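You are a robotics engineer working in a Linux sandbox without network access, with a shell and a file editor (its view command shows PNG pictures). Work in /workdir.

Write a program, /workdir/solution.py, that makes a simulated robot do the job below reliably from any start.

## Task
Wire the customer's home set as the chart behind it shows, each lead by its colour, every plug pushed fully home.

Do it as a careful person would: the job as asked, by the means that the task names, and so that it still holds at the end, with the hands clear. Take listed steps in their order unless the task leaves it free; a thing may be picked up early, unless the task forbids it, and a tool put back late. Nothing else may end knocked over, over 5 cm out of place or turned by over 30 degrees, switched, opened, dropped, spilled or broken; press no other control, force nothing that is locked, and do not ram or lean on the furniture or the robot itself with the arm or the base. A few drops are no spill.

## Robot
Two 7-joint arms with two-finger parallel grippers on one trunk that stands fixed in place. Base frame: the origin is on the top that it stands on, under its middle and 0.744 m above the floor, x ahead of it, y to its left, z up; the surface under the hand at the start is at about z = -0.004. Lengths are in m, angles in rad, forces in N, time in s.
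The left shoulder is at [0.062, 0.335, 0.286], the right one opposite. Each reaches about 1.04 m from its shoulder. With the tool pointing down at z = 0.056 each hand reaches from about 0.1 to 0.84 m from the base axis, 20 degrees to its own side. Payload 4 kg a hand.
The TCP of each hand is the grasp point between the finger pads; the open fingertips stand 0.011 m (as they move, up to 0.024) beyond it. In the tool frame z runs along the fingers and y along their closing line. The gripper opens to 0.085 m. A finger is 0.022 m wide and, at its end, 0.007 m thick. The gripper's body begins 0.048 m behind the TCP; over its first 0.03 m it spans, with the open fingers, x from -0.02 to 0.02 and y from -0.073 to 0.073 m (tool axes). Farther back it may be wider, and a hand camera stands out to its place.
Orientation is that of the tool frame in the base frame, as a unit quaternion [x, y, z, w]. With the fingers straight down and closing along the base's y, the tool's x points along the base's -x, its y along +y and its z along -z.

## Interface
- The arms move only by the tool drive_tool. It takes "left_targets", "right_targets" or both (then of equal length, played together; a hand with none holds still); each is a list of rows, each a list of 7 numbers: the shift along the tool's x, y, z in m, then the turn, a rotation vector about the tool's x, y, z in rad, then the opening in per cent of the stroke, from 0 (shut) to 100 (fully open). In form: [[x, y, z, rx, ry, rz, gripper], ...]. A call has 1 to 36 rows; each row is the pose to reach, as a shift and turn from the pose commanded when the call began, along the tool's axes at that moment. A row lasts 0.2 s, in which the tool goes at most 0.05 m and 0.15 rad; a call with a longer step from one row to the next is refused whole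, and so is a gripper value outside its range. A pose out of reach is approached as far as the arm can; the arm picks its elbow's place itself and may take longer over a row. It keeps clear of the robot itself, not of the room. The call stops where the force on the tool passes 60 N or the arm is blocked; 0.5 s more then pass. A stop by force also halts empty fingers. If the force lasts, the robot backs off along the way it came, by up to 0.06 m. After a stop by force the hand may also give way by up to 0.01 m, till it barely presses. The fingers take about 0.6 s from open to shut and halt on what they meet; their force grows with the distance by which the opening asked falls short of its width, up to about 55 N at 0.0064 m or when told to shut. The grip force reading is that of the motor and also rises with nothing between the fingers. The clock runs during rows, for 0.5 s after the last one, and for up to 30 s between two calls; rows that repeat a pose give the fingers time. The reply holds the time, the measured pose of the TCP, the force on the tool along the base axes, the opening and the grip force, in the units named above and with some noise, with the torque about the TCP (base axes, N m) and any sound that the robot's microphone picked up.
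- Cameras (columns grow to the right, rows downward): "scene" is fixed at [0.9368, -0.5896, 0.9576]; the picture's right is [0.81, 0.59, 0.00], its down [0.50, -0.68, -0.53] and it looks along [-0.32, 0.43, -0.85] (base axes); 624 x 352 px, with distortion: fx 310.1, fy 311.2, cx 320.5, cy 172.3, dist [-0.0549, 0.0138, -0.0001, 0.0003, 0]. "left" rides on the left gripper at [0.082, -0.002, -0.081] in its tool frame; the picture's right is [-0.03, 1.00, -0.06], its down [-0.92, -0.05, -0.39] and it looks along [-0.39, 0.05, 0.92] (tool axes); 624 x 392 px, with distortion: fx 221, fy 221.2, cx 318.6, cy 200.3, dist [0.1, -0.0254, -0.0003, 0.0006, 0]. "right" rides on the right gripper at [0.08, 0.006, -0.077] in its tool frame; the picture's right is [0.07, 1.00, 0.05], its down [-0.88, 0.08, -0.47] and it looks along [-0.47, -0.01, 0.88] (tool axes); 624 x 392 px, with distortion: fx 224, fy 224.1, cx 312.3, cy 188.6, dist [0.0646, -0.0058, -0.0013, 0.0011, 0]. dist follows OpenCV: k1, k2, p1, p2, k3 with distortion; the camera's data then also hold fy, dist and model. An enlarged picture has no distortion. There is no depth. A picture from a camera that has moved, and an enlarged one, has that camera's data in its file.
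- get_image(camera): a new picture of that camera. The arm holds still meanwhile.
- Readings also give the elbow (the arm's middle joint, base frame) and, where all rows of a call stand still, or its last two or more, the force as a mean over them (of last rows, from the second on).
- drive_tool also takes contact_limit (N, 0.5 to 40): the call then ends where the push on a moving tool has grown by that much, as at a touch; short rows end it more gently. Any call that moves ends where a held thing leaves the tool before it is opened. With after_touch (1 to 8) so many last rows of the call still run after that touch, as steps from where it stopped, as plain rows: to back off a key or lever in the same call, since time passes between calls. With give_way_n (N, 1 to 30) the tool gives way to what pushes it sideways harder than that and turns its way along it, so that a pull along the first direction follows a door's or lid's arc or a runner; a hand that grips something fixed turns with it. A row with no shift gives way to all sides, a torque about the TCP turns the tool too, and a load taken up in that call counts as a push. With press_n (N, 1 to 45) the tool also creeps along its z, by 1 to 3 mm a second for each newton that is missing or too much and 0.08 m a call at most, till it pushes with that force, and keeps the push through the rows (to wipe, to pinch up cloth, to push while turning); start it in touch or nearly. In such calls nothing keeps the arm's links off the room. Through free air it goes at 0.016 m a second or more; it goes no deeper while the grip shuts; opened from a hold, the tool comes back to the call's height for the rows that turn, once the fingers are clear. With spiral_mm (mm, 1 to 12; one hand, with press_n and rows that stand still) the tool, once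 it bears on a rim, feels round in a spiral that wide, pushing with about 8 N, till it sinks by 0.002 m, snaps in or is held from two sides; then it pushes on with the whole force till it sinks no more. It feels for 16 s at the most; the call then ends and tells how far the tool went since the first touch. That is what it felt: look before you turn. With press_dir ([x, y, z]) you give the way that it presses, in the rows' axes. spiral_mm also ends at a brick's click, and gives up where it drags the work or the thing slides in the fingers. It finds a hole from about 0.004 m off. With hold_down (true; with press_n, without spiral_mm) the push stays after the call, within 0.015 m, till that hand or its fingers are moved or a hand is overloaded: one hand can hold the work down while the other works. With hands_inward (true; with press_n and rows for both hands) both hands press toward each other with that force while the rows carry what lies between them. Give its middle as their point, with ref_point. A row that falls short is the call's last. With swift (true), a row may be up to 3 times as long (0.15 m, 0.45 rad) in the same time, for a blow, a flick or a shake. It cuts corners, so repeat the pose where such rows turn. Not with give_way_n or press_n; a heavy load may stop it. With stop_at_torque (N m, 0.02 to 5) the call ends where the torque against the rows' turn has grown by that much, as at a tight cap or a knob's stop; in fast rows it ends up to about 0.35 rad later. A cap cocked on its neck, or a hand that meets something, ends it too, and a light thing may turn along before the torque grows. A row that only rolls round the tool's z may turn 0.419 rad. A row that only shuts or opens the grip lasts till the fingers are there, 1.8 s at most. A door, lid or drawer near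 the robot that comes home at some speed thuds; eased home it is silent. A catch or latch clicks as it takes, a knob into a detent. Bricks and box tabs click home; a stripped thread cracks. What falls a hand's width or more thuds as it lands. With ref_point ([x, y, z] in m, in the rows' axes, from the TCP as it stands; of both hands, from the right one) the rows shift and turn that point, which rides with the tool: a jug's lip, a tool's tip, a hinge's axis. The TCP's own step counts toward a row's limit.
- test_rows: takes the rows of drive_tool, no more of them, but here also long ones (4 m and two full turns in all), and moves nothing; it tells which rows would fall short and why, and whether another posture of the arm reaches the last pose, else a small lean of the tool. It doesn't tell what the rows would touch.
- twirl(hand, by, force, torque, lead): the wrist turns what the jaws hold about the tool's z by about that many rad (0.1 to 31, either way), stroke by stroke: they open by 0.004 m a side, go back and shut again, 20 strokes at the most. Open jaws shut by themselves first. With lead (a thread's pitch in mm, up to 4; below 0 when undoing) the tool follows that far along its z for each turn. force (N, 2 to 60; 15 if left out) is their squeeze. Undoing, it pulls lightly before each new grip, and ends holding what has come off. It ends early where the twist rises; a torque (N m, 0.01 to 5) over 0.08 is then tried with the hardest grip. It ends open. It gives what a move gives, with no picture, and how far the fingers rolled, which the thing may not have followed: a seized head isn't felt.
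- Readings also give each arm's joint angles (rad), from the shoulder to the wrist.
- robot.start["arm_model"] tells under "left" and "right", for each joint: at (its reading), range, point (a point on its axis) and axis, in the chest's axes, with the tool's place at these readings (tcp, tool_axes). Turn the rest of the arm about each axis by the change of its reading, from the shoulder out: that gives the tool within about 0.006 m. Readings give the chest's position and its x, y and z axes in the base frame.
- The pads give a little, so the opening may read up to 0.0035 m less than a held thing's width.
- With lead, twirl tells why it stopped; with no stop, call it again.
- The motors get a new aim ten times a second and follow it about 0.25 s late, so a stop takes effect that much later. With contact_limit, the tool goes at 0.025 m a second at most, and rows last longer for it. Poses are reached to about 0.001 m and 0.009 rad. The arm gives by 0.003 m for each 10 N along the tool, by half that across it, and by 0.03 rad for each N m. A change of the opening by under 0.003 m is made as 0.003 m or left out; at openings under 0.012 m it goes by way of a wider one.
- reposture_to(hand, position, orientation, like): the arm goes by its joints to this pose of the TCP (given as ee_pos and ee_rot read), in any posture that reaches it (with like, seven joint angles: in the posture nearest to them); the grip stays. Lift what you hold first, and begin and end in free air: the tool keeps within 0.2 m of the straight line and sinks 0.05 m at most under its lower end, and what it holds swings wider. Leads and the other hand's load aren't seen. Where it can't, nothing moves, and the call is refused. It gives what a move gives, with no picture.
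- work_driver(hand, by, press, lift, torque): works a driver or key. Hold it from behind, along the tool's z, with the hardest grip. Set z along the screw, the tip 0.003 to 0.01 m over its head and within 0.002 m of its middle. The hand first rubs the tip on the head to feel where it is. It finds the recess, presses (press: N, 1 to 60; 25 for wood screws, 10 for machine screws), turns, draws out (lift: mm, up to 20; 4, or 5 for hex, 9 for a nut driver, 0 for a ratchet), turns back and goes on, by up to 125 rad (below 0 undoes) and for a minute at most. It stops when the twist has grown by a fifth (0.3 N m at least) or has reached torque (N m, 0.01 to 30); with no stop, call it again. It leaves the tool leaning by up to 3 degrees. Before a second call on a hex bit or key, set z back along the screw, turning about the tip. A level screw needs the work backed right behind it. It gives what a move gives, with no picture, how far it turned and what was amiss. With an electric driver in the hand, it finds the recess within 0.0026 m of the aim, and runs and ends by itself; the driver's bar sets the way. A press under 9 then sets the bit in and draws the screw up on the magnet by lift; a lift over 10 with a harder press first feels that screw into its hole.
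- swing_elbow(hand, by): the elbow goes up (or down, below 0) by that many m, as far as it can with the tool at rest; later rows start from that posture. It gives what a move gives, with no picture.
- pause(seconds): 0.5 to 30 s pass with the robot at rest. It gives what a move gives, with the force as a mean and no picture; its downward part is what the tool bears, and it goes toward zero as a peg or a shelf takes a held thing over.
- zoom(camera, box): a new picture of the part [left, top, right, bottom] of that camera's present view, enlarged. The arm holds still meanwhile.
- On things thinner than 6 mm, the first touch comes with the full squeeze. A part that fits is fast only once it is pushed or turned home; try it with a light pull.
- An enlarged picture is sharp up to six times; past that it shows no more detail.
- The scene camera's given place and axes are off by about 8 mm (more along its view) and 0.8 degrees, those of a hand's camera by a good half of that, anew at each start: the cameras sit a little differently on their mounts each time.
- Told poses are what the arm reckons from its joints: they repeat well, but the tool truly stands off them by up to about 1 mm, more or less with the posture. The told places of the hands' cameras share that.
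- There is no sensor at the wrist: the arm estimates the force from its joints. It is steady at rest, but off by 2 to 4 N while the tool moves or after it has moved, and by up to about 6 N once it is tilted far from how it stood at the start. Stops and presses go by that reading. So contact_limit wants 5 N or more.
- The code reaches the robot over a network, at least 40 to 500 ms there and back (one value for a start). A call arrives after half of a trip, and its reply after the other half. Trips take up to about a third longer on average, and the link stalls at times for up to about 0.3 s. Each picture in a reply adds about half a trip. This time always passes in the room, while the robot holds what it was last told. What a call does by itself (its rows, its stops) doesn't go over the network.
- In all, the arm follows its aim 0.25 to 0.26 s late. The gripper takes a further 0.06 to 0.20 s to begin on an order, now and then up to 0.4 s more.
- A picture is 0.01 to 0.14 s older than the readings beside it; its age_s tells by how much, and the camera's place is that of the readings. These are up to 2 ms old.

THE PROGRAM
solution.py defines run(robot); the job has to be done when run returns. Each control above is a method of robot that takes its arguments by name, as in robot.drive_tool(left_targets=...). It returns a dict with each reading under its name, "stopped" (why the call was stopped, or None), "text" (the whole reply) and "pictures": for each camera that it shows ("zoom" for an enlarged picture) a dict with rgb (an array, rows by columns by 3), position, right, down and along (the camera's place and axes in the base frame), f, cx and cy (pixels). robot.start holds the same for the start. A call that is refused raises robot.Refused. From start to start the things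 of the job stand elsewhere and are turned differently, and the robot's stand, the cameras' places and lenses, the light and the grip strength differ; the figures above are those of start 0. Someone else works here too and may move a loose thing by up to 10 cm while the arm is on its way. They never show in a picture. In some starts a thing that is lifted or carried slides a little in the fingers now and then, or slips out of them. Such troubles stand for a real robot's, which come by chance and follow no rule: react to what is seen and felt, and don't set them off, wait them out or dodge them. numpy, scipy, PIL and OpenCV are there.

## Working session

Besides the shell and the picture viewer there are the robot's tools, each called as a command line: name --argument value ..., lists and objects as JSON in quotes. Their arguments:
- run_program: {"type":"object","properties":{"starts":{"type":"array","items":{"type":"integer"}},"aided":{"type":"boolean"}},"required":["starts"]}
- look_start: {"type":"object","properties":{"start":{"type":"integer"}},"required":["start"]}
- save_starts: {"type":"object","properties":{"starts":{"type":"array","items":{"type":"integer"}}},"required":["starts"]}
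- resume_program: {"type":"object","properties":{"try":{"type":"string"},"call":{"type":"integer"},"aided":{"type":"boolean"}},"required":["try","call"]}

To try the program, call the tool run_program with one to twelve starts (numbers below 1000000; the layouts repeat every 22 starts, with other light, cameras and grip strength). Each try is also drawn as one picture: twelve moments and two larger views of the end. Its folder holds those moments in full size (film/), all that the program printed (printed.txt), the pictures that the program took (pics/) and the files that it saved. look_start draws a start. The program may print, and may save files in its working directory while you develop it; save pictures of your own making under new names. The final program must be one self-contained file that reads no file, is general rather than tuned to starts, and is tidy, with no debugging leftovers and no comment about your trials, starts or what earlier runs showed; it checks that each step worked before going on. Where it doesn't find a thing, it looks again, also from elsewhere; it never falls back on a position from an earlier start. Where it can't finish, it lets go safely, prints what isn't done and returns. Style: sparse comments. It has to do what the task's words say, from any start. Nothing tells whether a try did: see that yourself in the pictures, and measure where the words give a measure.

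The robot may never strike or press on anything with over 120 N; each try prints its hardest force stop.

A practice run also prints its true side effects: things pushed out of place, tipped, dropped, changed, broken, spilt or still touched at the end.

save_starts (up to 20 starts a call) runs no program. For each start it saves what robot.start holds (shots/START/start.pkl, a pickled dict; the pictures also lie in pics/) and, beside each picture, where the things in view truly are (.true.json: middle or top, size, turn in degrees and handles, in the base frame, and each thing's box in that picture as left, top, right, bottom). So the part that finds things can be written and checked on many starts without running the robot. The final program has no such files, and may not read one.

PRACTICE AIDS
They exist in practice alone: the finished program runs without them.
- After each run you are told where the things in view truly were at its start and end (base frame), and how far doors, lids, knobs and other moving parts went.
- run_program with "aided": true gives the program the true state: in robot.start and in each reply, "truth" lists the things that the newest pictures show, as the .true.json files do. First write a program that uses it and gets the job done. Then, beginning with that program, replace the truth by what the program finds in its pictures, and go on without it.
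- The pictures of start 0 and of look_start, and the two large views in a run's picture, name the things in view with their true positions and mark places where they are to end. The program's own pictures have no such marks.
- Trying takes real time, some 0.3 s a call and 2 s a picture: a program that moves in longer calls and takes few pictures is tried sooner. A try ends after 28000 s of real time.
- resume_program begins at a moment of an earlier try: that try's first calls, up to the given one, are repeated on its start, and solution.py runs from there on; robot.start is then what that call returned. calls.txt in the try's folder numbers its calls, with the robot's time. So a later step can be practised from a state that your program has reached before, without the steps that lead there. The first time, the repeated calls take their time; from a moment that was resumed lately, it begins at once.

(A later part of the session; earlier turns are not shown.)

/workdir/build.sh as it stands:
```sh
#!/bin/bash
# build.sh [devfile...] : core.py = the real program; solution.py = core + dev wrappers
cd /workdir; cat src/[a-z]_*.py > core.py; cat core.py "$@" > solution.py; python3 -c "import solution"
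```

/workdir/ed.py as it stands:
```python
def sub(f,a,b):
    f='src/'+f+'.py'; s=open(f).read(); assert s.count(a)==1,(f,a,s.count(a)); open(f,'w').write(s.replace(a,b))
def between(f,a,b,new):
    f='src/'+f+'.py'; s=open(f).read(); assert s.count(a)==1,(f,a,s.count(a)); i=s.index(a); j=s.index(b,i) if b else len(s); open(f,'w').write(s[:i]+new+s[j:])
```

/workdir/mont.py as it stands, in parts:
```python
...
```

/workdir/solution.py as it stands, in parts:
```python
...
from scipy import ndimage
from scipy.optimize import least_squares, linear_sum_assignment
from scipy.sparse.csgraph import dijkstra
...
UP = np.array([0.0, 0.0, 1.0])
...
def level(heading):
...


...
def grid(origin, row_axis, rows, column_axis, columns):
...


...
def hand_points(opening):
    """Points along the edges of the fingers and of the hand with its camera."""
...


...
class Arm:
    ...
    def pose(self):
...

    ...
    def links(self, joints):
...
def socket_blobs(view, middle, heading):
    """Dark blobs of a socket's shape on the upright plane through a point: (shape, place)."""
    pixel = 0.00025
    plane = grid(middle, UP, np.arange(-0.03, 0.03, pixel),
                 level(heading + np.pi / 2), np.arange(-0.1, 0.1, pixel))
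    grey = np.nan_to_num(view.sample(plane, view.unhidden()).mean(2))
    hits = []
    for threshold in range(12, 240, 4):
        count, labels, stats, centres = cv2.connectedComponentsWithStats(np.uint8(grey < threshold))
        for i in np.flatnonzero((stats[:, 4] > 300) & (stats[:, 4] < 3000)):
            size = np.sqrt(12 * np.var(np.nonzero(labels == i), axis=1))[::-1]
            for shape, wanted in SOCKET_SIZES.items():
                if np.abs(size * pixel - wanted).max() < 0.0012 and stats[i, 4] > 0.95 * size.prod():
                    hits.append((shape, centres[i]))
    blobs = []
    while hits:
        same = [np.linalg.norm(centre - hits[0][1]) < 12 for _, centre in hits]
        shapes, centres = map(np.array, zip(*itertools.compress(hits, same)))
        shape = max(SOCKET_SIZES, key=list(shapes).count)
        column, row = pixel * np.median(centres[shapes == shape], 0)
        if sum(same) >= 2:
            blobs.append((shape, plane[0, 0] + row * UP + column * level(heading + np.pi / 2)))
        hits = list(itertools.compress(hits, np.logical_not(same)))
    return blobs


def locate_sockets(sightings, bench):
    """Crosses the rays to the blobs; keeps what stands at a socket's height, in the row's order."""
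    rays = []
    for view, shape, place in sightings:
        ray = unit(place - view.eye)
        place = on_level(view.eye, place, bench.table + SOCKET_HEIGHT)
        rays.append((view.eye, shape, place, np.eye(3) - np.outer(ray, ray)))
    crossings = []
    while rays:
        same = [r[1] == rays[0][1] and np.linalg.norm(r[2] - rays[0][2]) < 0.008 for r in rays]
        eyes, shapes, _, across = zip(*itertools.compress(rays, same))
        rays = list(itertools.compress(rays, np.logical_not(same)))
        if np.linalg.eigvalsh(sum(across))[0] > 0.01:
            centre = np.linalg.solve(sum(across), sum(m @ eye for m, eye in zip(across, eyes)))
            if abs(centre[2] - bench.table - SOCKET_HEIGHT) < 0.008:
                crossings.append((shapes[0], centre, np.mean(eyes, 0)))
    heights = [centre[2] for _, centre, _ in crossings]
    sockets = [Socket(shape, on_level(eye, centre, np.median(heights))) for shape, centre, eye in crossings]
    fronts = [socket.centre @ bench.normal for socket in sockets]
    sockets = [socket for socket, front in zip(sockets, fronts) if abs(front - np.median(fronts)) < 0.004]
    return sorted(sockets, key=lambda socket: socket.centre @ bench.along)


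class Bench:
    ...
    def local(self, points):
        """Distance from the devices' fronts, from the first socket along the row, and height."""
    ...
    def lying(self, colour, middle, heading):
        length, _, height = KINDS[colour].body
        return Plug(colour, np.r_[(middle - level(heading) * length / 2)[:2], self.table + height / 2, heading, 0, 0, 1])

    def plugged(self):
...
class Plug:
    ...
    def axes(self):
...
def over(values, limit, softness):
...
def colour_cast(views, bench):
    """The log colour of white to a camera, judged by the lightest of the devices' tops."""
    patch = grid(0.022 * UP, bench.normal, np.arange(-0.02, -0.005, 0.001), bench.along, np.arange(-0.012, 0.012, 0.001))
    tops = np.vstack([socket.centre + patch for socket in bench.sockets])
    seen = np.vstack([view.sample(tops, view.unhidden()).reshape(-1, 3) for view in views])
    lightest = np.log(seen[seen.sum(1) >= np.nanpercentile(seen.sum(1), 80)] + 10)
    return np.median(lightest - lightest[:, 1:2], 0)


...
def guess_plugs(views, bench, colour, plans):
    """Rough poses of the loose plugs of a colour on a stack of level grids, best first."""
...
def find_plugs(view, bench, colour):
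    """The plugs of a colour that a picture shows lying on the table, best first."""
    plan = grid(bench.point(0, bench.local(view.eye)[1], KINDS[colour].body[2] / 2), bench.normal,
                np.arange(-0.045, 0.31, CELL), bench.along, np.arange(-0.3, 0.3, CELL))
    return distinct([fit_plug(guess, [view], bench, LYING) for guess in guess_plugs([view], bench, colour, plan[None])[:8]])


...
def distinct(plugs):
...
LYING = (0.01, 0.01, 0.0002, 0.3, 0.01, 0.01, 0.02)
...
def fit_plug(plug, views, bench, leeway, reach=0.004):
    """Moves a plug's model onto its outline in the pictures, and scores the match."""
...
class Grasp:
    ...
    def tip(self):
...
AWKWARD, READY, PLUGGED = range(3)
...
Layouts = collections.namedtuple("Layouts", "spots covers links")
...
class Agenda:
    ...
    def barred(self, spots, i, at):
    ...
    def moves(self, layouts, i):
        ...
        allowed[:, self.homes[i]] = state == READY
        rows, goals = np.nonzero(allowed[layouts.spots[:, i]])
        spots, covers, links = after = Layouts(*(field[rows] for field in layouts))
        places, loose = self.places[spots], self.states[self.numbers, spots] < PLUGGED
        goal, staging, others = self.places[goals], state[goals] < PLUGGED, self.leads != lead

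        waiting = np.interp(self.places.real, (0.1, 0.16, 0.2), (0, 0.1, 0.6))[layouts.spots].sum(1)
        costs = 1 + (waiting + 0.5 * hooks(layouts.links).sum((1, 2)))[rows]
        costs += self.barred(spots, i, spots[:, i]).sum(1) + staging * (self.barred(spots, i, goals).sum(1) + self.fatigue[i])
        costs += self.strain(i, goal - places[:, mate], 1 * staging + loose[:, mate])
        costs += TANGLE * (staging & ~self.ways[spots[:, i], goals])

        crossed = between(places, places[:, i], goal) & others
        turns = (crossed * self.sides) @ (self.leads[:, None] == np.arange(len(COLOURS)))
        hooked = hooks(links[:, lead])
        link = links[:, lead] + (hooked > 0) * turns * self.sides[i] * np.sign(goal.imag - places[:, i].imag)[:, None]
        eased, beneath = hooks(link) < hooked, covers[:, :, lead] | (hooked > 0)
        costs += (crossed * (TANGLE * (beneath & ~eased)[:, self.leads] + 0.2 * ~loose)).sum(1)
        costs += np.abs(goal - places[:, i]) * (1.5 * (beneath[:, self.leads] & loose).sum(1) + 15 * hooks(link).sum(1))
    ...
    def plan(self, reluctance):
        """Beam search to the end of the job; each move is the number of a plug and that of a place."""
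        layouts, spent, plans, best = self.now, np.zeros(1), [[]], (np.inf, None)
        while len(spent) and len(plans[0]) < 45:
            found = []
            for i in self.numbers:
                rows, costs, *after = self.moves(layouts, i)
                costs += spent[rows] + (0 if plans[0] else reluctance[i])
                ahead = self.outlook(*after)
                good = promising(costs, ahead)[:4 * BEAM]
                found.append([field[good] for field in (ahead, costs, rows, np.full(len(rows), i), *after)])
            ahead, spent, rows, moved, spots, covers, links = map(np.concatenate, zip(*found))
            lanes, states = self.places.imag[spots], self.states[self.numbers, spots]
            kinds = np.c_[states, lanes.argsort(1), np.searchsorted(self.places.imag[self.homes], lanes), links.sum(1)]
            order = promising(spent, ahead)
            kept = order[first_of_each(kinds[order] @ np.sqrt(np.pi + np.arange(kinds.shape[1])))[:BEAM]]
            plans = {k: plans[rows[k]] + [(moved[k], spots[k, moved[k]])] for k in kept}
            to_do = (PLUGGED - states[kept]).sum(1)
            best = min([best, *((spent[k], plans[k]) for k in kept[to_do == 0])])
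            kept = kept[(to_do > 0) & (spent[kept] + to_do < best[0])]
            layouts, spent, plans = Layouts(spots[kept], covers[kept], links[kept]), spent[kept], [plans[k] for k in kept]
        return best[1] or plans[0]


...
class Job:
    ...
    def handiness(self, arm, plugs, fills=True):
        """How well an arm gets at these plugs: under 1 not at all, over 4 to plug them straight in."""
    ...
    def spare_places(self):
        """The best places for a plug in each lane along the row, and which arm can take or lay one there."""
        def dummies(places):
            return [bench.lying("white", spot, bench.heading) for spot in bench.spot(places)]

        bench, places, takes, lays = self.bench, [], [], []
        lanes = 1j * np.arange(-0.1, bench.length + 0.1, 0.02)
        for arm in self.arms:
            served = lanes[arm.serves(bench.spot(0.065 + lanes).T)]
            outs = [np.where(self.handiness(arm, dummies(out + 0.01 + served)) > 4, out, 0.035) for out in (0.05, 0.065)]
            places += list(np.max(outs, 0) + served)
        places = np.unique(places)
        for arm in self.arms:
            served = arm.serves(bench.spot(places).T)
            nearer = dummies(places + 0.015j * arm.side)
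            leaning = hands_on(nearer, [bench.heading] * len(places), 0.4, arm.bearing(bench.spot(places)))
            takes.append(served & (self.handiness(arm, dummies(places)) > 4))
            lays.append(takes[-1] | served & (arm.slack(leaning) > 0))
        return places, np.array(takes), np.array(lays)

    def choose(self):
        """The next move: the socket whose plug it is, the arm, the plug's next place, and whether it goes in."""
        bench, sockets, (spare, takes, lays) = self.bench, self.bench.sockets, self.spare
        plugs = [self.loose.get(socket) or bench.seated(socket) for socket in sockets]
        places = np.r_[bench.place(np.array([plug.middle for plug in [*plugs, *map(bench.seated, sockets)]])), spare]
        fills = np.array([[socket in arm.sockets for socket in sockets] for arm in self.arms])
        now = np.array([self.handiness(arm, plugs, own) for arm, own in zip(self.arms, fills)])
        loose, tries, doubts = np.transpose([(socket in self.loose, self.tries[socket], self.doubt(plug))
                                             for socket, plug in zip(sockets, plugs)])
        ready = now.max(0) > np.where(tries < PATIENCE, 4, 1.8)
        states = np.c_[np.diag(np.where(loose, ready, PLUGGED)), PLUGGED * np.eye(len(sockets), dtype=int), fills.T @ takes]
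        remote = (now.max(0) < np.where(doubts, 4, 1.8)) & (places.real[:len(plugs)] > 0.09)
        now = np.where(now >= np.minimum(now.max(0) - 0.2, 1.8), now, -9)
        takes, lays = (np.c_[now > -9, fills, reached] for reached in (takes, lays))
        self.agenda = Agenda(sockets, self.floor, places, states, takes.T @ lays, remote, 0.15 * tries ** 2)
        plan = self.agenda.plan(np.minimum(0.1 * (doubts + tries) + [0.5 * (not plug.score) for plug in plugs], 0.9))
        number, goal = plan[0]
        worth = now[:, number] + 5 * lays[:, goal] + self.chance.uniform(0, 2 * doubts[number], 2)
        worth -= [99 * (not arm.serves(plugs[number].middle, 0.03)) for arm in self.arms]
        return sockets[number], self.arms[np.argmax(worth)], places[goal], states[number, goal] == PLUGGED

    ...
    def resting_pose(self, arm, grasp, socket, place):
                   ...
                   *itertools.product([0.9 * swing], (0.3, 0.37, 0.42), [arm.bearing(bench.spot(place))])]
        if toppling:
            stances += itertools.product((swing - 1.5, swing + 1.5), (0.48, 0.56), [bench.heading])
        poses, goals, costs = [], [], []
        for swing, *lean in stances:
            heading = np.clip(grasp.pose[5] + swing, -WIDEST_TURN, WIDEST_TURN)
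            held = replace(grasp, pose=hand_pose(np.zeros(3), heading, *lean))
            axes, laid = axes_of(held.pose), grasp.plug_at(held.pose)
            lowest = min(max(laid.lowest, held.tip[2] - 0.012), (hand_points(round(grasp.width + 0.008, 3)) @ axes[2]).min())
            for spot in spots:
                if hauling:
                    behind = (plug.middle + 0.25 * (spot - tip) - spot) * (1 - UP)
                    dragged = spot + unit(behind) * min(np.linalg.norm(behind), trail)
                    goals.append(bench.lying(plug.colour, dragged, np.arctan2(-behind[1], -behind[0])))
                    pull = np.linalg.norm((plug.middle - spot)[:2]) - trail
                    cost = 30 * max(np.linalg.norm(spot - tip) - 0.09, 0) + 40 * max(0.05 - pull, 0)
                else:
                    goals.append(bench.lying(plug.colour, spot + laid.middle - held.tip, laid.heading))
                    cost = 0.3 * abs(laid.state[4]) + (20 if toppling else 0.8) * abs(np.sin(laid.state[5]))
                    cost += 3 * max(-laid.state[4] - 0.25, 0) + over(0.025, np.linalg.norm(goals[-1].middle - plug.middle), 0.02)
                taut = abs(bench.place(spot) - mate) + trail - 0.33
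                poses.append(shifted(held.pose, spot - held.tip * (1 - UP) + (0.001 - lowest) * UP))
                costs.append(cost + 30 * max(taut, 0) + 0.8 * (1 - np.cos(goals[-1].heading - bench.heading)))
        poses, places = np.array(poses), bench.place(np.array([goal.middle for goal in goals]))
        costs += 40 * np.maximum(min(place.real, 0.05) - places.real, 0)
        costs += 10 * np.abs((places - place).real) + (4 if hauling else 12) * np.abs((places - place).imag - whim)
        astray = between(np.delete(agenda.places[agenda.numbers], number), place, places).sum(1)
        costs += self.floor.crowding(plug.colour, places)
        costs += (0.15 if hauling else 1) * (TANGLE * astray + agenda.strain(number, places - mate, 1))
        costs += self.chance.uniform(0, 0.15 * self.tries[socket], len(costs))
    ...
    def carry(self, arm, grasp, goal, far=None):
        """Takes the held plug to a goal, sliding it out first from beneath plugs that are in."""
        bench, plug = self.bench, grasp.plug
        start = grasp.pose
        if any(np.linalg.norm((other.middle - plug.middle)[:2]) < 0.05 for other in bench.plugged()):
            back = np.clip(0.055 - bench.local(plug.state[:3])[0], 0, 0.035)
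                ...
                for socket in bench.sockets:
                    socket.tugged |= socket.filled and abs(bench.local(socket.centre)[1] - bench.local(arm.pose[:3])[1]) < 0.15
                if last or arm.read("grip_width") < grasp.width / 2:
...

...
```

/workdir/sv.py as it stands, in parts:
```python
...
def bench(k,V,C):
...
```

```bash
cd /workdir && python - <<'E'
from ed import *
sub('a_base','import least_squares, linear_sum_assignment','import least_squares')
sub('e_socket','count, labels, stats, centres =','_, labels, stats, centres =')
sub('e_socket','''        return Plug(colour, np.r_[(middle - level(heading) * length / 2)[:2], self.table + height / 2, heading, 0, 0, 1])
''','''        front = middle - level(heading) * length / 2
        return Plug(colour, np.r_[front[:2], self.table + height / 2, heading, 0, 0, 1])
''')
sub('f_plug','''    patch = grid(0.022 * UP, bench.normal, np.arange(-0.02, -0.005, 0.001), bench.along, np.arange(-0.012, 0.012, 0.001))
''','''    patch = grid(0.022 * UP, bench.normal, np.arange(-0.02, -0.005, 0.001),
                 bench.along, np.arange(-0.012, 0.012, 0.001))
''')
sub('f_plug','''    return distinct([fit_plug(guess, [view], bench, LYING) for guess in guess_plugs([view], bench, colour, plan[None])[:8]])
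''','''    guesses = guess_plugs([view], bench, colour, plan[None])[:8]
    return distinct([fit_plug(guess, [view], bench, LYING) for guess in guesses])
''')
sub('i_plan','''        costs += self.barred(spots, i, spots[:, i]).sum(1) + staging * (self.barred(spots, i, goals).sum(1) + self.fatigue[i])
''','''        costs += self.barred(spots, i, spots[:, i]).sum(1)
        costs += staging * (self.barred(spots, i, goals).sum(1) + self.fatigue[i])
''')
sub('i_plan','''            layouts, spent, plans = Layouts(spots[kept], covers[kept], links[kept]), spent[kept], [plans[k] for k in kept]
''','''            layouts = Layouts(spots[kept], covers[kept], links[kept])
            spent, plans = spent[kept], [plans[k] for k in kept]
''')
sub('j_job','''            outs = [np.where(self.handiness(arm, dummies(out + 0.01 + served)) > 4, out, 0.035) for out in (0.05, 0.065)]
''','''            outs = [np.where(self.handiness(arm, dummies(out + 0.01 + served)) > 4, out, 0.035)
                    for out in (0.05, 0.065)]
''')
sub('j_job','''        states = np.c_[np.diag(np.where(loose, ready, PLUGGED)), PLUGGED * np.eye(len(sockets), dtype=int), fills.T @ takes]
''','''        states = np.c_[np.diag(np.where(loose, ready, PLUGGED)), np.diag([PLUGGED] * len(sockets)), fills.T @ takes]
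''')
sub('j_job','''            lowest = min(max(laid.lowest, held.tip[2] - 0.012), (hand_points(round(grasp.width + 0.008, 3)) @ axes[2]).min())
''','''            fingers = hand_points(round(grasp.width + 0.008, 3)) @ axes[2]
            lowest = min(max(laid.lowest, held.tip[2] - 0.012), fingers.min())
''')
sub('j_job','''                    cost += 3 * max(-laid.state[4] - 0.25, 0) + over(0.025, np.linalg.norm(goals[-1].middle - plug.middle), 0.02)
''','''                    cost += 3 * max(-laid.state[4] - 0.25, 0)
                    cost += over(0.025, np.linalg.norm(goals[-1].middle - plug.middle), 0.02)
''')
sub('j_job','''abs(bench.local(socket.centre)[1] - bench.local(arm.pose[:3])[1]) < 0.15''','''abs((socket.centre - arm.pose[:3]) @ bench.along) < 0.15''')
E
python final.py; python -c "import solution"; rm -rf v/src_034; cp -r src v/src_034; md5sum solution.py; tail -75 solution.py
```

```text
2167 lines
4024a67b99695241c04d7bd099af3c2c  solution.py
        """Takes a plug that stands proud of its socket in a deep grip and pushes it again."""
        arm = self.arm_for(socket)
        socket.pushes += 1
        grasps = self.pushing_grasps(arm, socket)
        if not grasps:
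            raise OutOfReach("the plug cannot be pushed again")
        grasp = grasps[0]
        try:
            self.take(arm, grasp, grasp.hand_for(self.seat(arm, socket)), push=self.bench.normal)
            self.press(arm, grasp, socket, grasp.plug.kind.nose[0])
        finally:
            self.let_go(arm)
            self.check(arm, socket)
        socket.home |= socket.filled and socket.gap < 0.0015

    def step(self):
        """Does the next thing; tells whether all is done."""
        for arm in self.arms:
            self.withdraw(arm)
        sockets = self.bench.sockets
        for socket in sockets:
            if socket.tugged:
                self.check(self.arm_for(socket), socket)
        proud = [s for s in sockets if s.filled and not s.home and s.pushes < 4]
        if proud:
            self.push_home(proud[0])
        elif self.open_sockets():
            self.survey()
            if self.loose:
                socket, *move = self.choose()
                try:
                    self.attempt(socket, *move)
                except Trouble:
                    self.setbacks.append(self.loose[socket])
                    raise
                finally:
                    self.tries[socket] = 0 if socket.filled else self.tries[socket] + 1
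        else:
            for socket in sockets:
                self.check(self.arm_for(socket), socket)
            return all(socket.home or socket.filled and socket.pushes >= 4 for socket in sockets)
        return False

    def wire(self):
        views = self.orient()
        self.map_sockets()
        for socket, colour in zip(self.bench.sockets, self.read_wiring(views)):
            socket.colour = colour
        self.plug_all()

    def plug_all(self):
        self.share_out()
        self.spare = self.spare_places()
        for _ in range(ROUNDS):
            try:
                if self.step():
                    break
            except Exception as trouble:
                print(f"A step did not work and is planned anew: {trouble}.")


def run(robot):
    job = Job(robot)
    try:
        job.wire()
    except Exception as trouble:
        print(f"The set is not wired: {trouble}.")
    if job.bench:
        for arm in job.arms:
            with contextlib.suppress(Trouble, robot.Refused):
                job.withdraw(arm)
                job.rest(arm)
        for number, socket in enumerate(job.bench.sockets, 1):
            if not socket.home:
                print(f"Not done: the {socket.colour} plug is not home in socket {number}.")
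```

run_program --starts '[149,152,153,154,155,156,157,158,159,160]'

```text
start 149: the program ran to its end; ended at 1463 s after 741 calls; force stops 0; side effects: none; picture: runs/034_start149/film.png
truly, at the start (base frame, m): green lead middle [0.819, -0.306, -0.004]; green plug middle [0.688, -0.351, 0.0], turned 102.0 degrees; green plug middle [0.736, -0.24, 0.0], turned 80.0 degrees; black lead middle [0.885, -0.496, -0.004]; black plug middle [0.756, -0.531, -0.001], turned 94.0 degrees; black plug middle [0.797, -0.453, -0.001], turned 84.0 degrees; red lead middle [0.861, -0.019, -0.001]; red plug middle [0.759, -0.087, 0.0], turned 105.0 degrees; red plug middle [0.746, 0.008, 0.0], turned 99.0 degrees; yellow lead middle [0.767, 0.005, -0.004]; yellow plug middle [0.654, -0.004, 0.0], turned 80.0 degrees; yellow plug middle [0.663, 0.051, 0.0], turned 80.0 degrees; blue lead middle [0.9, -0.103, -0.002]; blue plug middle [0.816, -0.172, 0.0], turned 107.0 degrees; blue plug middle [0.793, -0.128, 0.0], turned 96.0 degrees; white lead middle [0.816, 0.179, -0.004]
truly, at the end (base frame, m): green lead middle [0.771, -0.397, 0.009]; green plug middle [0.676, -0.494, 0.026], turned 96.0 degrees; green plug middle [0.658, -0.321, 0.026], turned 95.0 degrees; black lead middle [0.768, -0.324, 0.009]; black plug middle [0.668, -0.4, 0.026], turned 95.0 degrees; black plug middle [0.656, -0.281, 0.026], turned 95.0 degrees; red lead middle [0.755, -0.194, 0.009]; red plug middle [0.65, -0.241, 0.026], turned 96.0 degrees; red plug middle [0.643, -0.166, 0.026], turned 96.0 degrees; yellow lead middle [0.727, -0.005, 0.008]; yellow plug middle [0.638, -0.12, 0.026], turned 96.0 degrees; yellow plug middle [0.617, 0.09, 0.026], turned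 95.0 degrees; blue lead middle [0.736, -0.017, 0.011]; blue plug middle [0.633, -0.074, 0.026], turned 96.0 degrees; blue plug middle [0.625, 0.008, 0.027], turned 96.0 degrees; white lead middle [0.717, 0.205, 0.009]

start 152: the program ran to its end; ended at 1949 s after 855 calls; force stops 0; side effects: none; picture: runs/034_start152/film.png
truly, at the start (base frame, m): green lead middle [0.917, -0.271, -0.009]; green plug middle [0.809, -0.281, 0.001], turned 72.0 degrees; green plug middle [0.815, -0.226, 0.001], turned 95.0 degrees; black lead middle [0.74, -0.415, -0.003]; black plug middle [0.632, -0.491, 0.001], turned 114.0 degrees; black plug middle [0.635, -0.384, 0.001], turned 101.0 degrees; red lead middle [0.743, -0.06, -0.003]; red plug middle [0.649, -0.027, 0.001], turned 41.0 degrees; red plug middle [0.658, 0.03, 0.001], turned 52.0 degrees; yellow lead middle [0.754, 0.14, -0.003]; yellow plug middle [0.64, 0.114, 0.001], turned 95.0 degrees; yellow plug middle [0.654, 0.171, 0.001], turned 68.0 degrees; blue lead middle [0.745, -0.188, -0.003]; blue plug middle [0.671, -0.24, 0.001], turned 49.0 degrees; blue plug middle [0.631, -0.175, 0.001], turned 78.0 degrees; white lead middle [0.773, 0.256, -0.002]
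truly, at the end (base frame, m): green lead middle [0.716, -0.366, 0.01]; green plug middle [0.618, -0.455, 0.027], turned 94.0 degrees; green plug middle [0.607, -0.282, 0.027], turned 93.0 degrees; black lead middle [0.718, -0.296, 0.011]; black plug middle [0.614, -0.361, 0.027], turned 94.0 degrees; black plug middle [0.607, -0.242, 0.027], turned 93.0 degrees; red lead middle [0.709, -0.157, 0.01]; red plug middle [0.603, -0.201, 0.027], turned 93.0 degrees; red plug middle [0.598, -0.126, 0.027], turned 93.0 degrees; yellow lead middle [0.68, 0.041, 0.026]; yellow plug middle [0.583, 0.131, 0.027], turned -87.0 degrees; yellow plug middle [0.595, -0.08, 0.027], turned 94.0 degrees; blue lead middle [0.679, 0.057, 0.011]; blue plug middle [0.593, -0.034, 0.027], turned 93.0 degrees; blue plug middle [0.588, 0.048, 0.027], turned 94.0 degrees; white lead middle [0.673, 0.23, 0.011]

start 153: the program ran to its end; ended at 1882 s after 866 calls; force stops 0; side effects: none; picture: runs/034_start153/film.png
truly, at the start (base frame, m): green lead middle [0.779, -0.418, -0.006]; green plug middle [0.755, -0.545, -0.002], turned 156.0 degrees; green plug middle [0.641, -0.419, -0.002], turned 101.0 degrees; black lead middle [0.669, -0.637, -0.006]; black plug middle [0.558, -0.572, -0.002], turned 53.0 degrees; black plug middle [0.605, -0.58, -0.002], turned 75.0 degrees; red lead middle [0.858, -0.276, -0.005]; red plug middle [0.72, -0.299, -0.002], turned 93.0 degrees; red plug middle [0.783, -0.233, -0.001], turned 97.0 degrees; yellow lead middle [0.784, -0.121, -0.006]; yellow plug middle [0.668, -0.045, -0.002], turned 45.0 degrees; yellow plug middle [0.774, -0.02, -0.002], turned 34.0 degrees; blue lead middle [0.767, -0.23, -0.006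]; blue plug middle [0.655, -0.253, -0.002], turned 87.0 degrees; blue plug middle [0.658, -0.197, -0.002], turned 87.0 degrees; white lead middle [0.819, 0.182, -0.006]
truly, at the end (base frame, m): green lead middle [0.657, -0.557, 0.009]; green plug middle [0.537, -0.619, 0.025], turned 79.0 degrees; green plug middle [0.571, -0.45, 0.026], turned 78.0 degrees; black lead middle [0.676, -0.489, 0.008]; black plug middle [0.557, -0.527, 0.026], turned 79.0 degrees; black plug middle [0.581, -0.41, 0.025], turned 79.0 degrees; red lead middle [0.7, -0.357, 0.008]; red plug middle [0.587, -0.369, 0.025], turned 79.0 degrees; red plug middle [0.601, -0.297, 0.026], turned 79.0 degrees; yellow lead middle [0.731, -0.165, 0.011]; yellow plug middle [0.61, -0.25, 0.025], turned 79.0 degrees; yellow plug middle [0.651, -0.044, 0.025], turned 78.0 degrees; blue lead middle [0.733, -0.192, 0.007]; blue plug middle [0.62, -0.204, 0.025], turned 79.0 degrees; blue plug middle [0.635, -0.125, 0.025], turned 79.0 degrees; white lead middle [0.779, 0.033, 0.008]

start 154: the program ran to its end; ended at 2261 s after 974 calls; force stops 0; side effects: none; picture: runs/034_start154/film.png
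truly, at the start (base frame, m): green lead middle [0.75, -0.302, -0.002]; green plug middle [0.691, -0.407, 0.002], turned 142.0 degrees; green plug middle [0.666, -0.358, 0.002], turned 149.0 degrees; black lead middle [0.763, -0.53, -0.001]; black plug middle [0.698, -0.473, 0.002], turned 60.0 degrees; black plug middle [0.649, -0.5, 0.001], turned 59.0 degrees; red lead middle [0.736, -0.028, -0.002]; red plug middle [0.627, -0.074, 0.002], turned 93.0 degrees; red plug middle [0.629, -0.005, 0.002], turned 112.0 degrees; yellow lead middle [0.718, 0.171, -0.002]; yellow plug middle [0.666, 0.096, 0.002], turned 134.0 degrees; yellow plug middle [0.614, 0.119, 0.002], turned 82.0 degrees; blue lead middle [0.725, -0.206, -0.002]; blue plug middle [0.618, -0.261, 0.002], turned 108.0 degrees; blue plug middle [0.621, -0.186, 0.002], turned 82.0 degrees; white lead middle [0.671, 0.282, -0.002]
truly, at the end (base frame, m): green lead middle [0.661, -0.394, 0.017]; green plug middle [0.598, -0.481, 0.027], turned -87.0 degrees; green plug middle [0.592, -0.307, 0.027], turned 91.0 degrees; black lead middle [0.669, -0.38, 0.013]; black plug middle [0.596, -0.388, 0.027], turned 92.0 degrees; black plug middle [0.592, -0.268, 0.027], turned 91.0 degrees; red lead middle [0.695, -0.194, 0.011]; red plug middle [0.589, -0.229, 0.027], turned 92.0 degrees; red plug middle [0.586, -0.15, 0.027], turned 92.0 degrees; yellow lead middle [0.655, 0.01, 0.028]; yellow plug middle [0.577, 0.106, 0.027], turned 91.0 degrees; yellow plug middle [0.585, -0.106, 0.027], turned 91.0 degrees; blue lead middle [0.688, -0.007, 0.009]; blue plug middle [0.583, -0.061, 0.027], turned 92.0 degrees; blue plug middle [0.58, 0.022, 0.027], turned 92.0 degrees; white lead middle [0.682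, 0.218, 0.015]
A step did not work and is planned anew: the fingers met something.

start 155: the program ran to its end; ended at 2442 s after 1141 calls; force stops 0; side effects: none; picture: runs/034_start155/film.png
truly, at the start (base frame, m): green lead middle [0.85, -0.247, -0.004]; green plug middle [0.754, -0.244, 0.0], turned 84.0 degrees; green plug middle [0.733, -0.228, -0.001], turned 92.0 degrees; black lead middle [0.863, -0.333, -0.004]; black plug middle [0.738, -0.409, -0.001], turned 115.0 degrees; black plug middle [0.776, -0.258, -0.001], turned 91.0 degrees; red lead middle [0.818, 0.067, -0.003]; red plug middle [0.72, 0.062, -0.001], turned 78.0 degrees; red plug middle [0.703, 0.089, -0.001], turned 90.0 degrees; yellow lead middle [0.851, 0.174, -0.004]; yellow plug middle [0.793, 0.14, 0.0], turned 39.0 degrees; yellow plug middle [0.713, 0.231, -0.001], turned 70.0 degrees; blue lead middle [0.841, -0.044, -0.004]; blue plug middle [0.737, -0.149, -0.001], turned 127.0 degrees; blue plug middle [0.755, -0.036, -0.001], turned 132.0 degrees; white lead middle [0.872, 0.281, -0.005]
truly, at the end (base frame, m): green lead middle [0.791, -0.32, 0.008]; green plug middle [0.699, -0.421, 0.026], turned 98.0 degrees; green plug middle [0.677, -0.249, 0.026], turned 97.0 degrees; black lead middle [0.789, -0.264, 0.01]; black plug middle [0.689, -0.327, 0.026], turned 97.0 degrees; black plug middle [0.674, -0.208, 0.026], turned 97.0 degrees; red lead middle [0.706, -0.103, 0.021]; red plug middle [0.658, -0.095, 0.026], turned 97.0 degrees; red plug middle [0.667, -0.167, 0.027], turned 100.0 degrees; yellow lead middle [0.737, 0.075, 0.009]; yellow plug middle [0.652, -0.047, 0.026], turned 98.0 degrees; yellow plug middle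 [0.625, 0.161, 0.026], turned 97.0 degrees; blue lead middle [0.715, -0.013, 0.011]; blue plug middle [0.646, -0.001, 0.026], turned 96.0 degrees; blue plug middle [0.636, 0.079, 0.026], turned 95.0 degrees; white lead middle [0.723, 0.275, 0.009]
A step did not work and is planned anew: the right arm was stopped: stopped in row 18 (right hand): the force on the tool changed by as much as was asked; the commanded pose now lies on the row's line, as far along as the tool got.
A step did not work and is planned anew: the fingers closed to 0.0148 m.

start 156: the program ran to its end; ended at 1792 s after 893 calls; force stops 0; side effects: none; picture: runs/034_start156/film.png
truly, at the start (base frame, m): green lead middle [0.86, -0.142, -0.008]; green plug middle [0.805, -0.235, -0.003], turned 98.0 degrees; green plug middle [0.73, -0.162, -0.003], turned 131.0 degrees; black lead middle [0.844, -0.322, -0.007]; black plug middle [0.728, -0.372, -0.004], turned 116.0 degrees; black plug middle [0.747, -0.26, -0.004], turned 78.0 degrees; red lead middle [0.726, -0.036, -0.007]; red plug middle [0.658, -0.011, -0.003], turned 24.0 degrees; red plug middle [0.644, 0.083, -0.003], turned 39.0 degrees; yellow lead middle [0.784, 0.206, -0.007]; yellow plug middle [0.661, 0.143, -0.003], turned 116.0 degrees; yellow plug middle [0.712, 0.197, -0.003], turned 122.0 degrees; blue lead middle [0.708, -0.169, -0.005]; blue plug middle [0.604, -0.172, -0.003], turned 71.0 degrees; blue plug middle [0.605, -0.13, -0.003], turned 56.0 degrees; white lead middle [0.708, 0.379, -0.007]
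truly, at the end (base frame, m): green lead middle [0.696, -0.292, 0.007]; green plug middle [0.593, -0.383, 0.023], turned 91.0 degrees; green plug middle [0.591, -0.209, 0.024], turned 91.0 degrees; black lead middle [0.7, -0.229, 0.006]; black plug middle [0.593, -0.289, 0.023], turned 91.0 degrees; black plug middle [0.592, -0.169, 0.023], turned 90.0 degrees; red lead middle [0.695, -0.073, 0.007]; red plug middle [0.589, -0.128, 0.023], turned 91.0 degrees; red plug middle [0.589, -0.053, 0.023], turned 91.0 degrees; yellow lead middle [0.686, 0.104, 0.006]; yellow plug middle [0.588, -0.007, 0.023], turned 91.0 degrees; yellow plug middle [0.586, 0.204, 0.023], turned 90.0 degrees; blue lead middle [0.683, 0.046, 0.006]; blue plug middle [0.588, 0.039, 0.023], turned 89.0 degrees; blue plug middle [0.586, 0.121, 0.023], turned 91.0 degrees; white lead middle [0.695, 0.306, 0.008]

start 157: the program ran to its end; ended at 1786 s after 791 calls; force stops 0; side effects: none; picture: runs/034_start157/film.png
truly, at the start (base frame, m): green lead middle [0.776, -0.407, -0.007]; green plug middle [0.657, -0.386, -0.003], turned 74.0 degrees; green plug middle [0.689, -0.358, -0.003], turned 75.0 degrees; black lead middle [0.675, -0.607, -0.007]; black plug middle [0.591, -0.53, -0.003], turned 42.0 degrees; black plug middle [0.643, -0.501, -0.003], turned 15.0 degrees; red lead middle [0.783, -0.065, -0.005]; red plug middle [0.696, -0.116, -0.003], turned 94.0 degrees; red plug middle [0.654, -0.035, -0.003], turned 84.0 degrees; yellow lead middle [0.82, 0.012, -0.007]; yellow plug middle [0.709, 0.035, -0.003], turned 64.0 degrees; yellow plug middle [0.734, 0.086, -0.003], turned 64.0 degrees; blue lead middle [0.741, -0.305, -0.007];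 blue plug middle [0.619, -0.239, -0.003], turned 54.0 degrees; blue plug middle [0.731, -0.201, -0.003], turned 50.0 degrees; white lead middle [0.848, 0.209, -0.007]
truly, at the end (base frame, m): green lead middle [0.688, -0.452, 0.006]; green plug middle [0.576, -0.531, 0.023], turned 85.0 degrees; green plug middle [0.591, -0.357, 0.023], turned 85.0 degrees; black lead middle [0.699, -0.389, 0.007]; black plug middle [0.586, -0.437, 0.024], turned 85.0 degrees; black plug middle [0.596, -0.318, 0.023], turned 85.0 degrees; red lead middle [0.709, -0.251, 0.006]; red plug middle [0.598, -0.277, 0.023], turned 86.0 degrees; red plug middle [0.604, -0.202, 0.023], turned 85.0 degrees; yellow lead middle [0.717, -0.059, 0.01]; yellow plug middle [0.608, -0.156, 0.023], turned 85.0 degrees; yellow plug middle [0.625, 0.054, 0.023], turned 85.0 degrees; blue lead middle [0.723, -0.086, 0.006]; blue plug middle [0.612, -0.11, 0.023], turned 85.0 degrees; blue plug middle [0.618, -0.029, 0.023], turned 85.0 degrees; white lead middle [0.745, 0.146, 0.006]

start 158: the program ran to its end; ended at 216 s after 193 calls; force stops 0; side effects: none; picture: runs/034_start158/film.png
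truly, at the start (base frame, m): green lead middle [0.845, -0.193, -0.002]; green plug middle [0.767, -0.255, 0.001], turned 104.0 degrees; green plug middle [0.722, -0.194, 0.001], turned 85.0 degrees; black lead middle [0.84, -0.452, -0.002]; black plug middle [0.751, -0.449, 0.001], turned 59.0 degrees; black plug middle [0.723, -0.392, 0.001], turned 72.0 degrees; red lead middle [0.768, 0.032, -0.002]; red plug middle [0.686, 0.028, 0.001], turned 65.0 degrees; red plug middle [0.653, 0.073, 0.001], turned 41.0 degrees; yellow lead middle [0.844, 0.136, -0.002]; yellow plug middle [0.729, 0.115, 0.001], turned 81.0 degrees; yellow plug middle [0.745, 0.204, 0.001], turned 89.0 degrees; blue lead middle [0.828, -0.093, -0.001]; blue plug middle [0.753, -0.135, 0.002], turned 61.0 degrees; blue plug middle [0.696, -0.082, 0.001], turned 104.0 degrees; white lead middle [0.742, 0.36, -0.002]
truly, at the end (base frame, m): green lead middle [0.845, -0.193, -0.002]; green plug middle [0.767, -0.255, 0.001], turned 104.0 degrees; green plug middle [0.722, -0.194, 0.001], turned 85.0 degrees; black lead middle [0.84, -0.452, -0.002]; black plug middle [0.751, -0.449, 0.001], turned 59.0 degrees; black plug middle [0.723, -0.392, 0.001], turned 72.0 degrees; red lead middle [0.768, 0.032, -0.002]; red plug middle [0.686, 0.028, 0.001], turned 65.0 degrees; red plug middle [0.653, 0.073, 0.001], turned 41.0 degrees; yellow lead middle [0.844, 0.136, -0.002]; yellow plug middle [0.729, 0.115, 0.001], turned 81.0 degrees; yellow plug middle [0.745, 0.204, 0.001], turned 89.0 degrees; blue lead middle [0.828, -0.093, -0.001]; blue plug middle [0.753, -0.135, 0.002], turned 61.0 degrees; blue plug middle [0.696, -0.082, 0.001], turned 104.0 degrees; white lead middle [0.742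, 0.36, -0.002]
The set is not wired: found 11 sockets, which do not match the leads.

start 159: the program ran to its end; ended at 1584 s after 808 calls; force stops 0; side effects: none; picture: runs/034_start159/film.png
truly, at the start (base frame, m): green lead middle [0.837, -0.163, -0.007]; green plug middle [0.725, -0.232, -0.003], turned 96.0 degrees; green plug middle [0.734, -0.076, -0.003], turned 74.0 degrees; black lead middle [0.758, -0.475, -0.007]; black plug middle [0.657, -0.447, -0.004], turned 63.0 degrees; black plug middle [0.659, -0.415, -0.004], turned 66.0 degrees; red lead middle [0.765, 0.064, -0.007]; red plug middle [0.647, 0.051, -0.003], turned 87.0 degrees; red plug middle [0.667, 0.081, -0.003], turned 93.0 degrees; yellow lead middle [0.793, 0.19, -0.007]; yellow plug middle [0.726, 0.13, -0.003], turned 91.0 degrees; yellow plug middle [0.651, 0.201, -0.003], turned 93.0 degrees; blue lead middle [0.736, -0.168, -0.007]; blue plug middle [0.613, -0.181, -0.003], turned 93.0 degrees; blue plug middle [0.661, -0.076, -0.003], turned 49.0 degrees; white lead middle [0.764, 0.32, -0.007]
truly, at the end (base frame, m): green lead middle [0.688, -0.34, 0.006]; green plug middle [0.584, -0.428, 0.023], turned 91.0 degrees; green plug middle [0.583, -0.254, 0.023], turned 91.0 degrees; black lead middle [0.693, -0.272, 0.007]; black plug middle [0.585, -0.334, 0.023], turned 91.0 degrees; black plug middle [0.584, -0.214, 0.023], turned 90.0 degrees; red lead middle [0.69, -0.138, 0.006]; red plug middle [0.582, -0.174, 0.023], turned 91.0 degrees; red plug middle [0.581, -0.098, 0.023], turned 91.0 degrees; yellow lead middle [0.681, 0.055, 0.009]; yellow plug middle [0.581, -0.052, 0.023], turned 91.0 degrees; yellow plug middle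 [0.579, 0.159, 0.023], turned 90.0 degrees; blue lead middle [0.688, 0.035, 0.005]; blue plug middle [0.58, -0.006, 0.023], turned 91.0 degrees; blue plug middle [0.58, 0.076, 0.023], turned 90.0 degrees; white lead middle [0.689, 0.256, 0.006]

start 160: the program ran to its end; ended at 2055 s after 1002 calls; force stops 0; side effects: none; picture: runs/034_start160/film.png
truly, at the start (base frame, m): green lead middle [0.816, -0.277, -0.001]; green plug middle [0.706, -0.247, 0.002], turned 68.0 degrees; green plug middle [0.73, -0.217, 0.002], turned 67.0 degrees; black lead middle [0.731, -0.418, -0.001]; black plug middle [0.634, -0.404, 0.002], turned 60.0 degrees; black plug middle [0.633, -0.337, 0.002], turned 60.0 degrees; red lead middle [0.764, -0.013, -0.001]; red plug middle [0.699, 0.0, 0.002], turned 36.0 degrees; red plug middle [0.659, 0.085, 0.002], turned 53.0 degrees; yellow lead middle [0.798, 0.174, 0.0]; yellow plug middle [0.732, 0.113, 0.002], turned 127.0 degrees; yellow plug middle [0.681, 0.127, 0.002], turned 120.0 degrees; blue lead middle [0.723, -0.162, -0.001]; blue plug middle [0.614, -0.205, 0.002], turned 88.0 degrees; blue plug middle [0.616, -0.149, 0.002], turned 88.0 degrees; white lead middle [0.756, 0.247, -0.001]
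truly, at the end (base frame, m): green lead middle [0.694, -0.359, 0.011]; green plug middle [0.591, -0.445, 0.028], turned 91.0 degrees; green plug middle [0.59, -0.27, 0.028], turned 90.0 degrees; black lead middle [0.667, -0.292, 0.033]; black plug middle [0.592, -0.351, 0.028], turned 90.0 degrees; black plug middle [0.592, -0.232, 0.028], turned 88.0 degrees; red lead middle [0.696, -0.154, 0.011]; red plug middle [0.59, -0.193, 0.028], turned 90.0 degrees; red plug middle [0.59, -0.114, 0.028], turned 90.0 degrees; yellow lead middle [0.687, 0.036, 0.013]; yellow plug middle [0.59, -0.069, 0.028], turned 90.0 degrees; yellow plug middle [0.589, 0.142, 0.028], turned 89.0 degrees; blue lead middle [0.696, 0.032, 0.009]; blue plug middle [0.59, -0.024, 0.027], turned 93.0 degrees; blue plug middle [0.589, 0.058, 0.028], turned 90.0 degrees; white lead middle [0.698, 0.241, 0.011]
A step did not work and is planned anew: the fingers cannot get at it.
A step did not work and is planned anew: the right arm was stopped: stopped in row 2 (right hand): the force on the tool changed by as much as was asked; the commanded pose now lies on the row's line, as far along as the tool got.
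A step did not work and is planned anew: the fingers closed to 0.0003 m.
```

```bash
cd /workdir; ls runs/034_start158/pics | head -8; ls runs/034_start158/pics | wc -l; cat runs/034_start158/pics/$(ls runs/034_start158/pics | grep json | tail -1); ls runs/034_start158/pics | tail -4; cat sv.py | head -30; sed -n 1,40p rv.py
```

```text
000_left.json
000_left.png
000_right.json
000_right.png
000_scene.json
000_scene.png
011_zoom.json
011_zoom.png
172
{"position": [0.7113, 0.1627, 0.2329], "right": [0.176, -0.9817, -0.0724], "down": [-0.9835, -0.1785, 0.0292], "along": [-0.0415, 0.0661, -0.997], "f": 543.5, "cx": 319.3, "cy": -113.4, "age_s": 0.015}215_zoom.json
215_zoom.png
218_zoom.json
218_zoom.png
import core,lg,pickle,os,numpy as np,warnings
warnings.simplefilter('ignore'); np.set_printoptions(precision=4,suppress=True,linewidth=200)
def load(k,run='014'):
    d=f'runs/{run}_start{k}'; L=lg.read(d); st=L[0][2]; V=[]
    for n,kw,r in L:
        if n!='zoom': st=r; continue
        h=kw['camera']; v=core.View(r['pictures']['zoom'],np.zeros(6)); v.arm=h; v.truth=r.get('truth'); v.st=st
        v.hand=v.pose=core.Arm(None,h,st).pose; v.opening=st[h+'_grip_width']; w=kw['box'][2]-kw['box'][0]; z=v.pose[2]
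        v.kind='high' if z>0.4 else ('over' if w==624 else 'mid' if w>200 else 'plug') if z>0.2 else 'low' if w==624 else 'sock'; V.append(v)
    if not os.path.exists(d+'/cal.pkl'):
        pickle.dump({(h,a):core.calibrate([v for v in V if v.arm==h and v.kind in kinds]) for h in('left','right') for a,kinds in (('high',['high']),)},open(d+'/cal.pkl','wb'))
    C=pickle.load(open(d+'/cal.pkl','rb'))
    for v in V: v.remount(C[v.arm,'high'][0])
    X=np.vstack([C[h,'high'][1] for h in('left','right')])
    if not os.path.exists(d+'/wall.pkl'): pickle.dump(core.Wall(X,[v for v in V if v.kind=='high']),open(d+'/wall.pkl','wb'))
    C['wall']=pickle.load(open(d+'/wall.pkl','rb')); C['cloud']=X
    C['table']=np.mean([o['centre'][2]-o['size'][1]/2 for o in L[0][2]['truth'] if 'plug' in o['name'] and o['tilt']>88])
    return V,C,L
def socks(V,C):
    w=C['wall']; T=C['table']
    S=[b[1] for v in V if v.kind=='sock' for b in core.socket_blobs(v,w.point(0.257,v.pose[:3]@w.along,T+0.032),w.heading)]
    tt=np.sort([s@w.along for s in S if abs(s[2]-T-0.033)<0.007]); return [w.point(0.2575,g.mean(),T+0.033) for g in np.split(tt,np.flatnonzero(np.diff(tt)>0.01)+1)]
def bench(k,V,C):
    f=f'runs/014_start{k}/s.pkl'
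    if not os.path.exists(f): pickle.dump(socks(V,C),open(f,'wb'))
    b=core.Bench(C['wall'],C['cloud']); b.align([core.Socket('',c) for c in pickle.load(open(f,'rb'))]); return b
import cv2
BGR=dict(black=(0,0,0),green=(0,200,0),blue=(255,0,0),red=(0,0,255),yellow=(0,255,255),white=(255,255,255))
def seg(v,b):
    m=core.colour_maps(v,b); return np.uint8(np.clip(128+sum(np.nan_to_num(m[c])[...,None]*(np.array(BGR[c])-128) for c in m),0,255))
# run viewer: load(dir) -> R with .views (each has .n, .truth), .notes, .bench ; attempts
import core,lg,numpy as np,sys,warnings,cv2
from core import *
from sv import seg,draw,BGR
from mont import mont
warnings.simplefilter('ignore'); np.set_printoptions(precision=3,suppress=True,linewidth=220); core.note=lambda *a,**k:None
def obj(v):
    if isinstance(v,list): return [obj(x) for x in v]
        d={k:obj(x) for k,x in v.items() if k!='__c'}
        if '__c' not in v: return d
        c=getattr(core,v['__c']); o=c.__new__(c); o.__dict__.update(d); return o
    return v
class Run:
    def __init__(s,name):
        s.name=name; s.L=lg.read('runs/'+name); s.ev=[]; st=s.L[0][2]; s.views=[]; s.bench=None
        for n,kw,r in s.L:
            if n=='note':
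                r=obj(r); r['n']=st.get('n'); r['st']=st; s.ev.append((kw,r))
                if kw=='mapped': s.bench=r['bench']; s.wall=r['wall']; s.mounts=r['mounts']; s.map=r
            elif n=='zoom' and 'refused' not in r:
                h=kw['camera']; v=View(r['pictures']['zoom'],np.zeros(6),Arm(None,h,st).pose,st[h+'_grip_width']); v.arm=h; v.truth=r.get('truth'); v.n=r['n']; v.st=st
                v.box=kw['box']
                if s.ev and s.ev[-1][0]=='view' and s.views[-1].box==v.box:
                    if np.median(s.views[-1].rgb)<np.median(v.rgb): continue
                    s.views.pop(); s.ev.pop()
                s.views.append(v); s.ev.append(('view',v))
            elif 'refused' not in r: st=r; s.ev.append(('call',dict(r,kw=kw,name=n)))
        if s.bench:
            for v in s.views: v.remount(s.mounts[v.arm])
            s.casts={h:colour_cast([v for v in s.views if v.arm==h and v.n<=s.map['n'] and v.hand[2]<0.2] or s.views[:30],s.bench) for h in s.mounts}
            for v in s.views: v.cast=s.casts[v.arm]; v.cut_out=None
        s.att=[]; cur=None; pend=[]
        for w,r in s.ev:
            if w in('survey','again','final'):
                cur={w:r,'n':r['n'],'over':pend[-4:],'views':[],'push':[],'calls':[],'ev':[]}
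                if s.att and w=='survey': s.att[-1]['views']=s.att[-1]['views'][:-4]
                s.att.append(cur)
            elif w=='view':
                pend.append(r)
```

View /workdir/runs/034_start158/film.png

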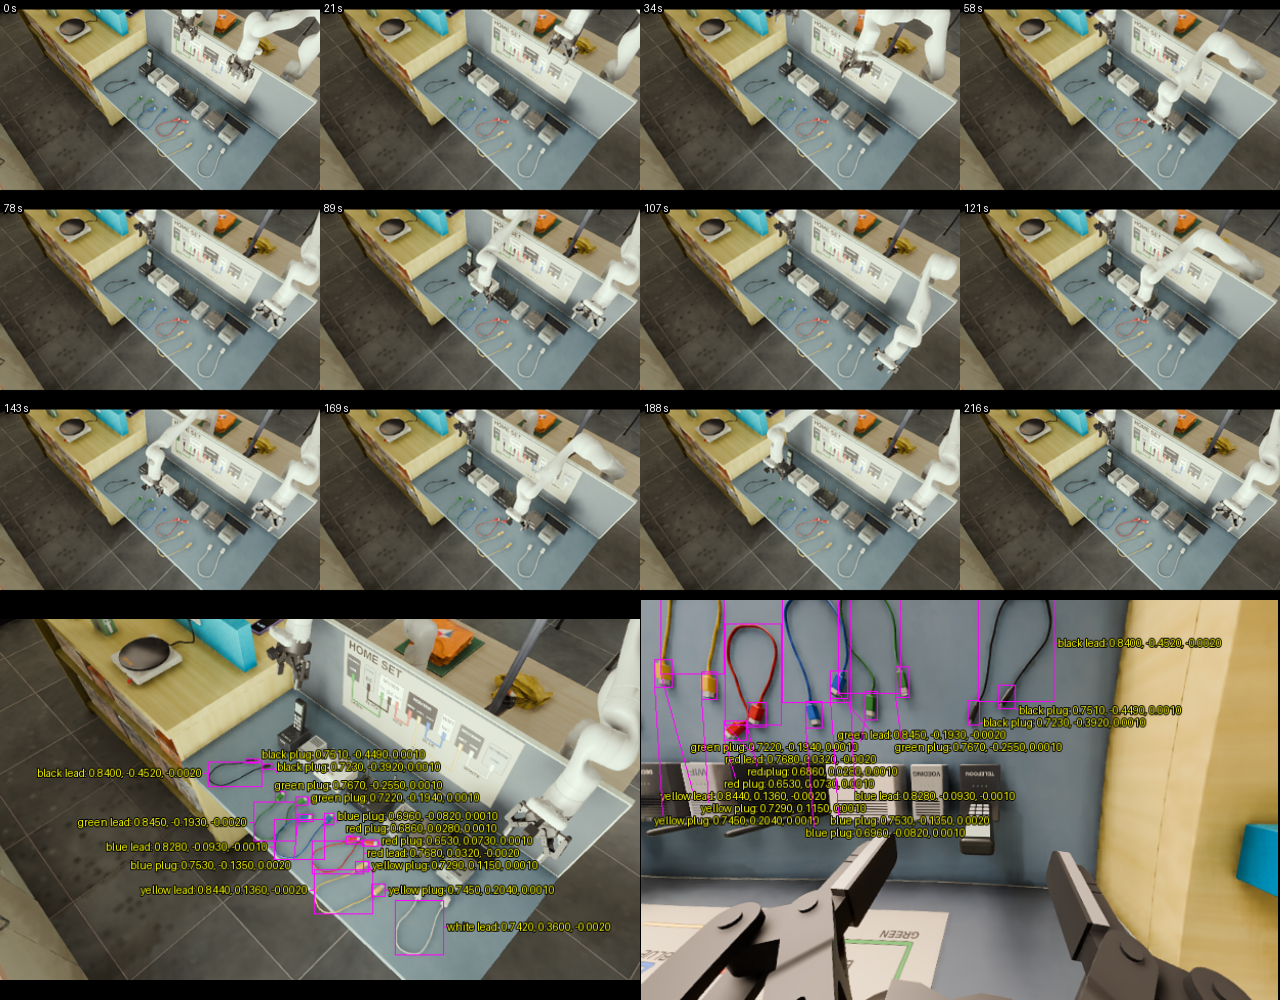

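```bash
cd /workdir && ./build.sh devlog.py && echo ok
```

```text
ok
```

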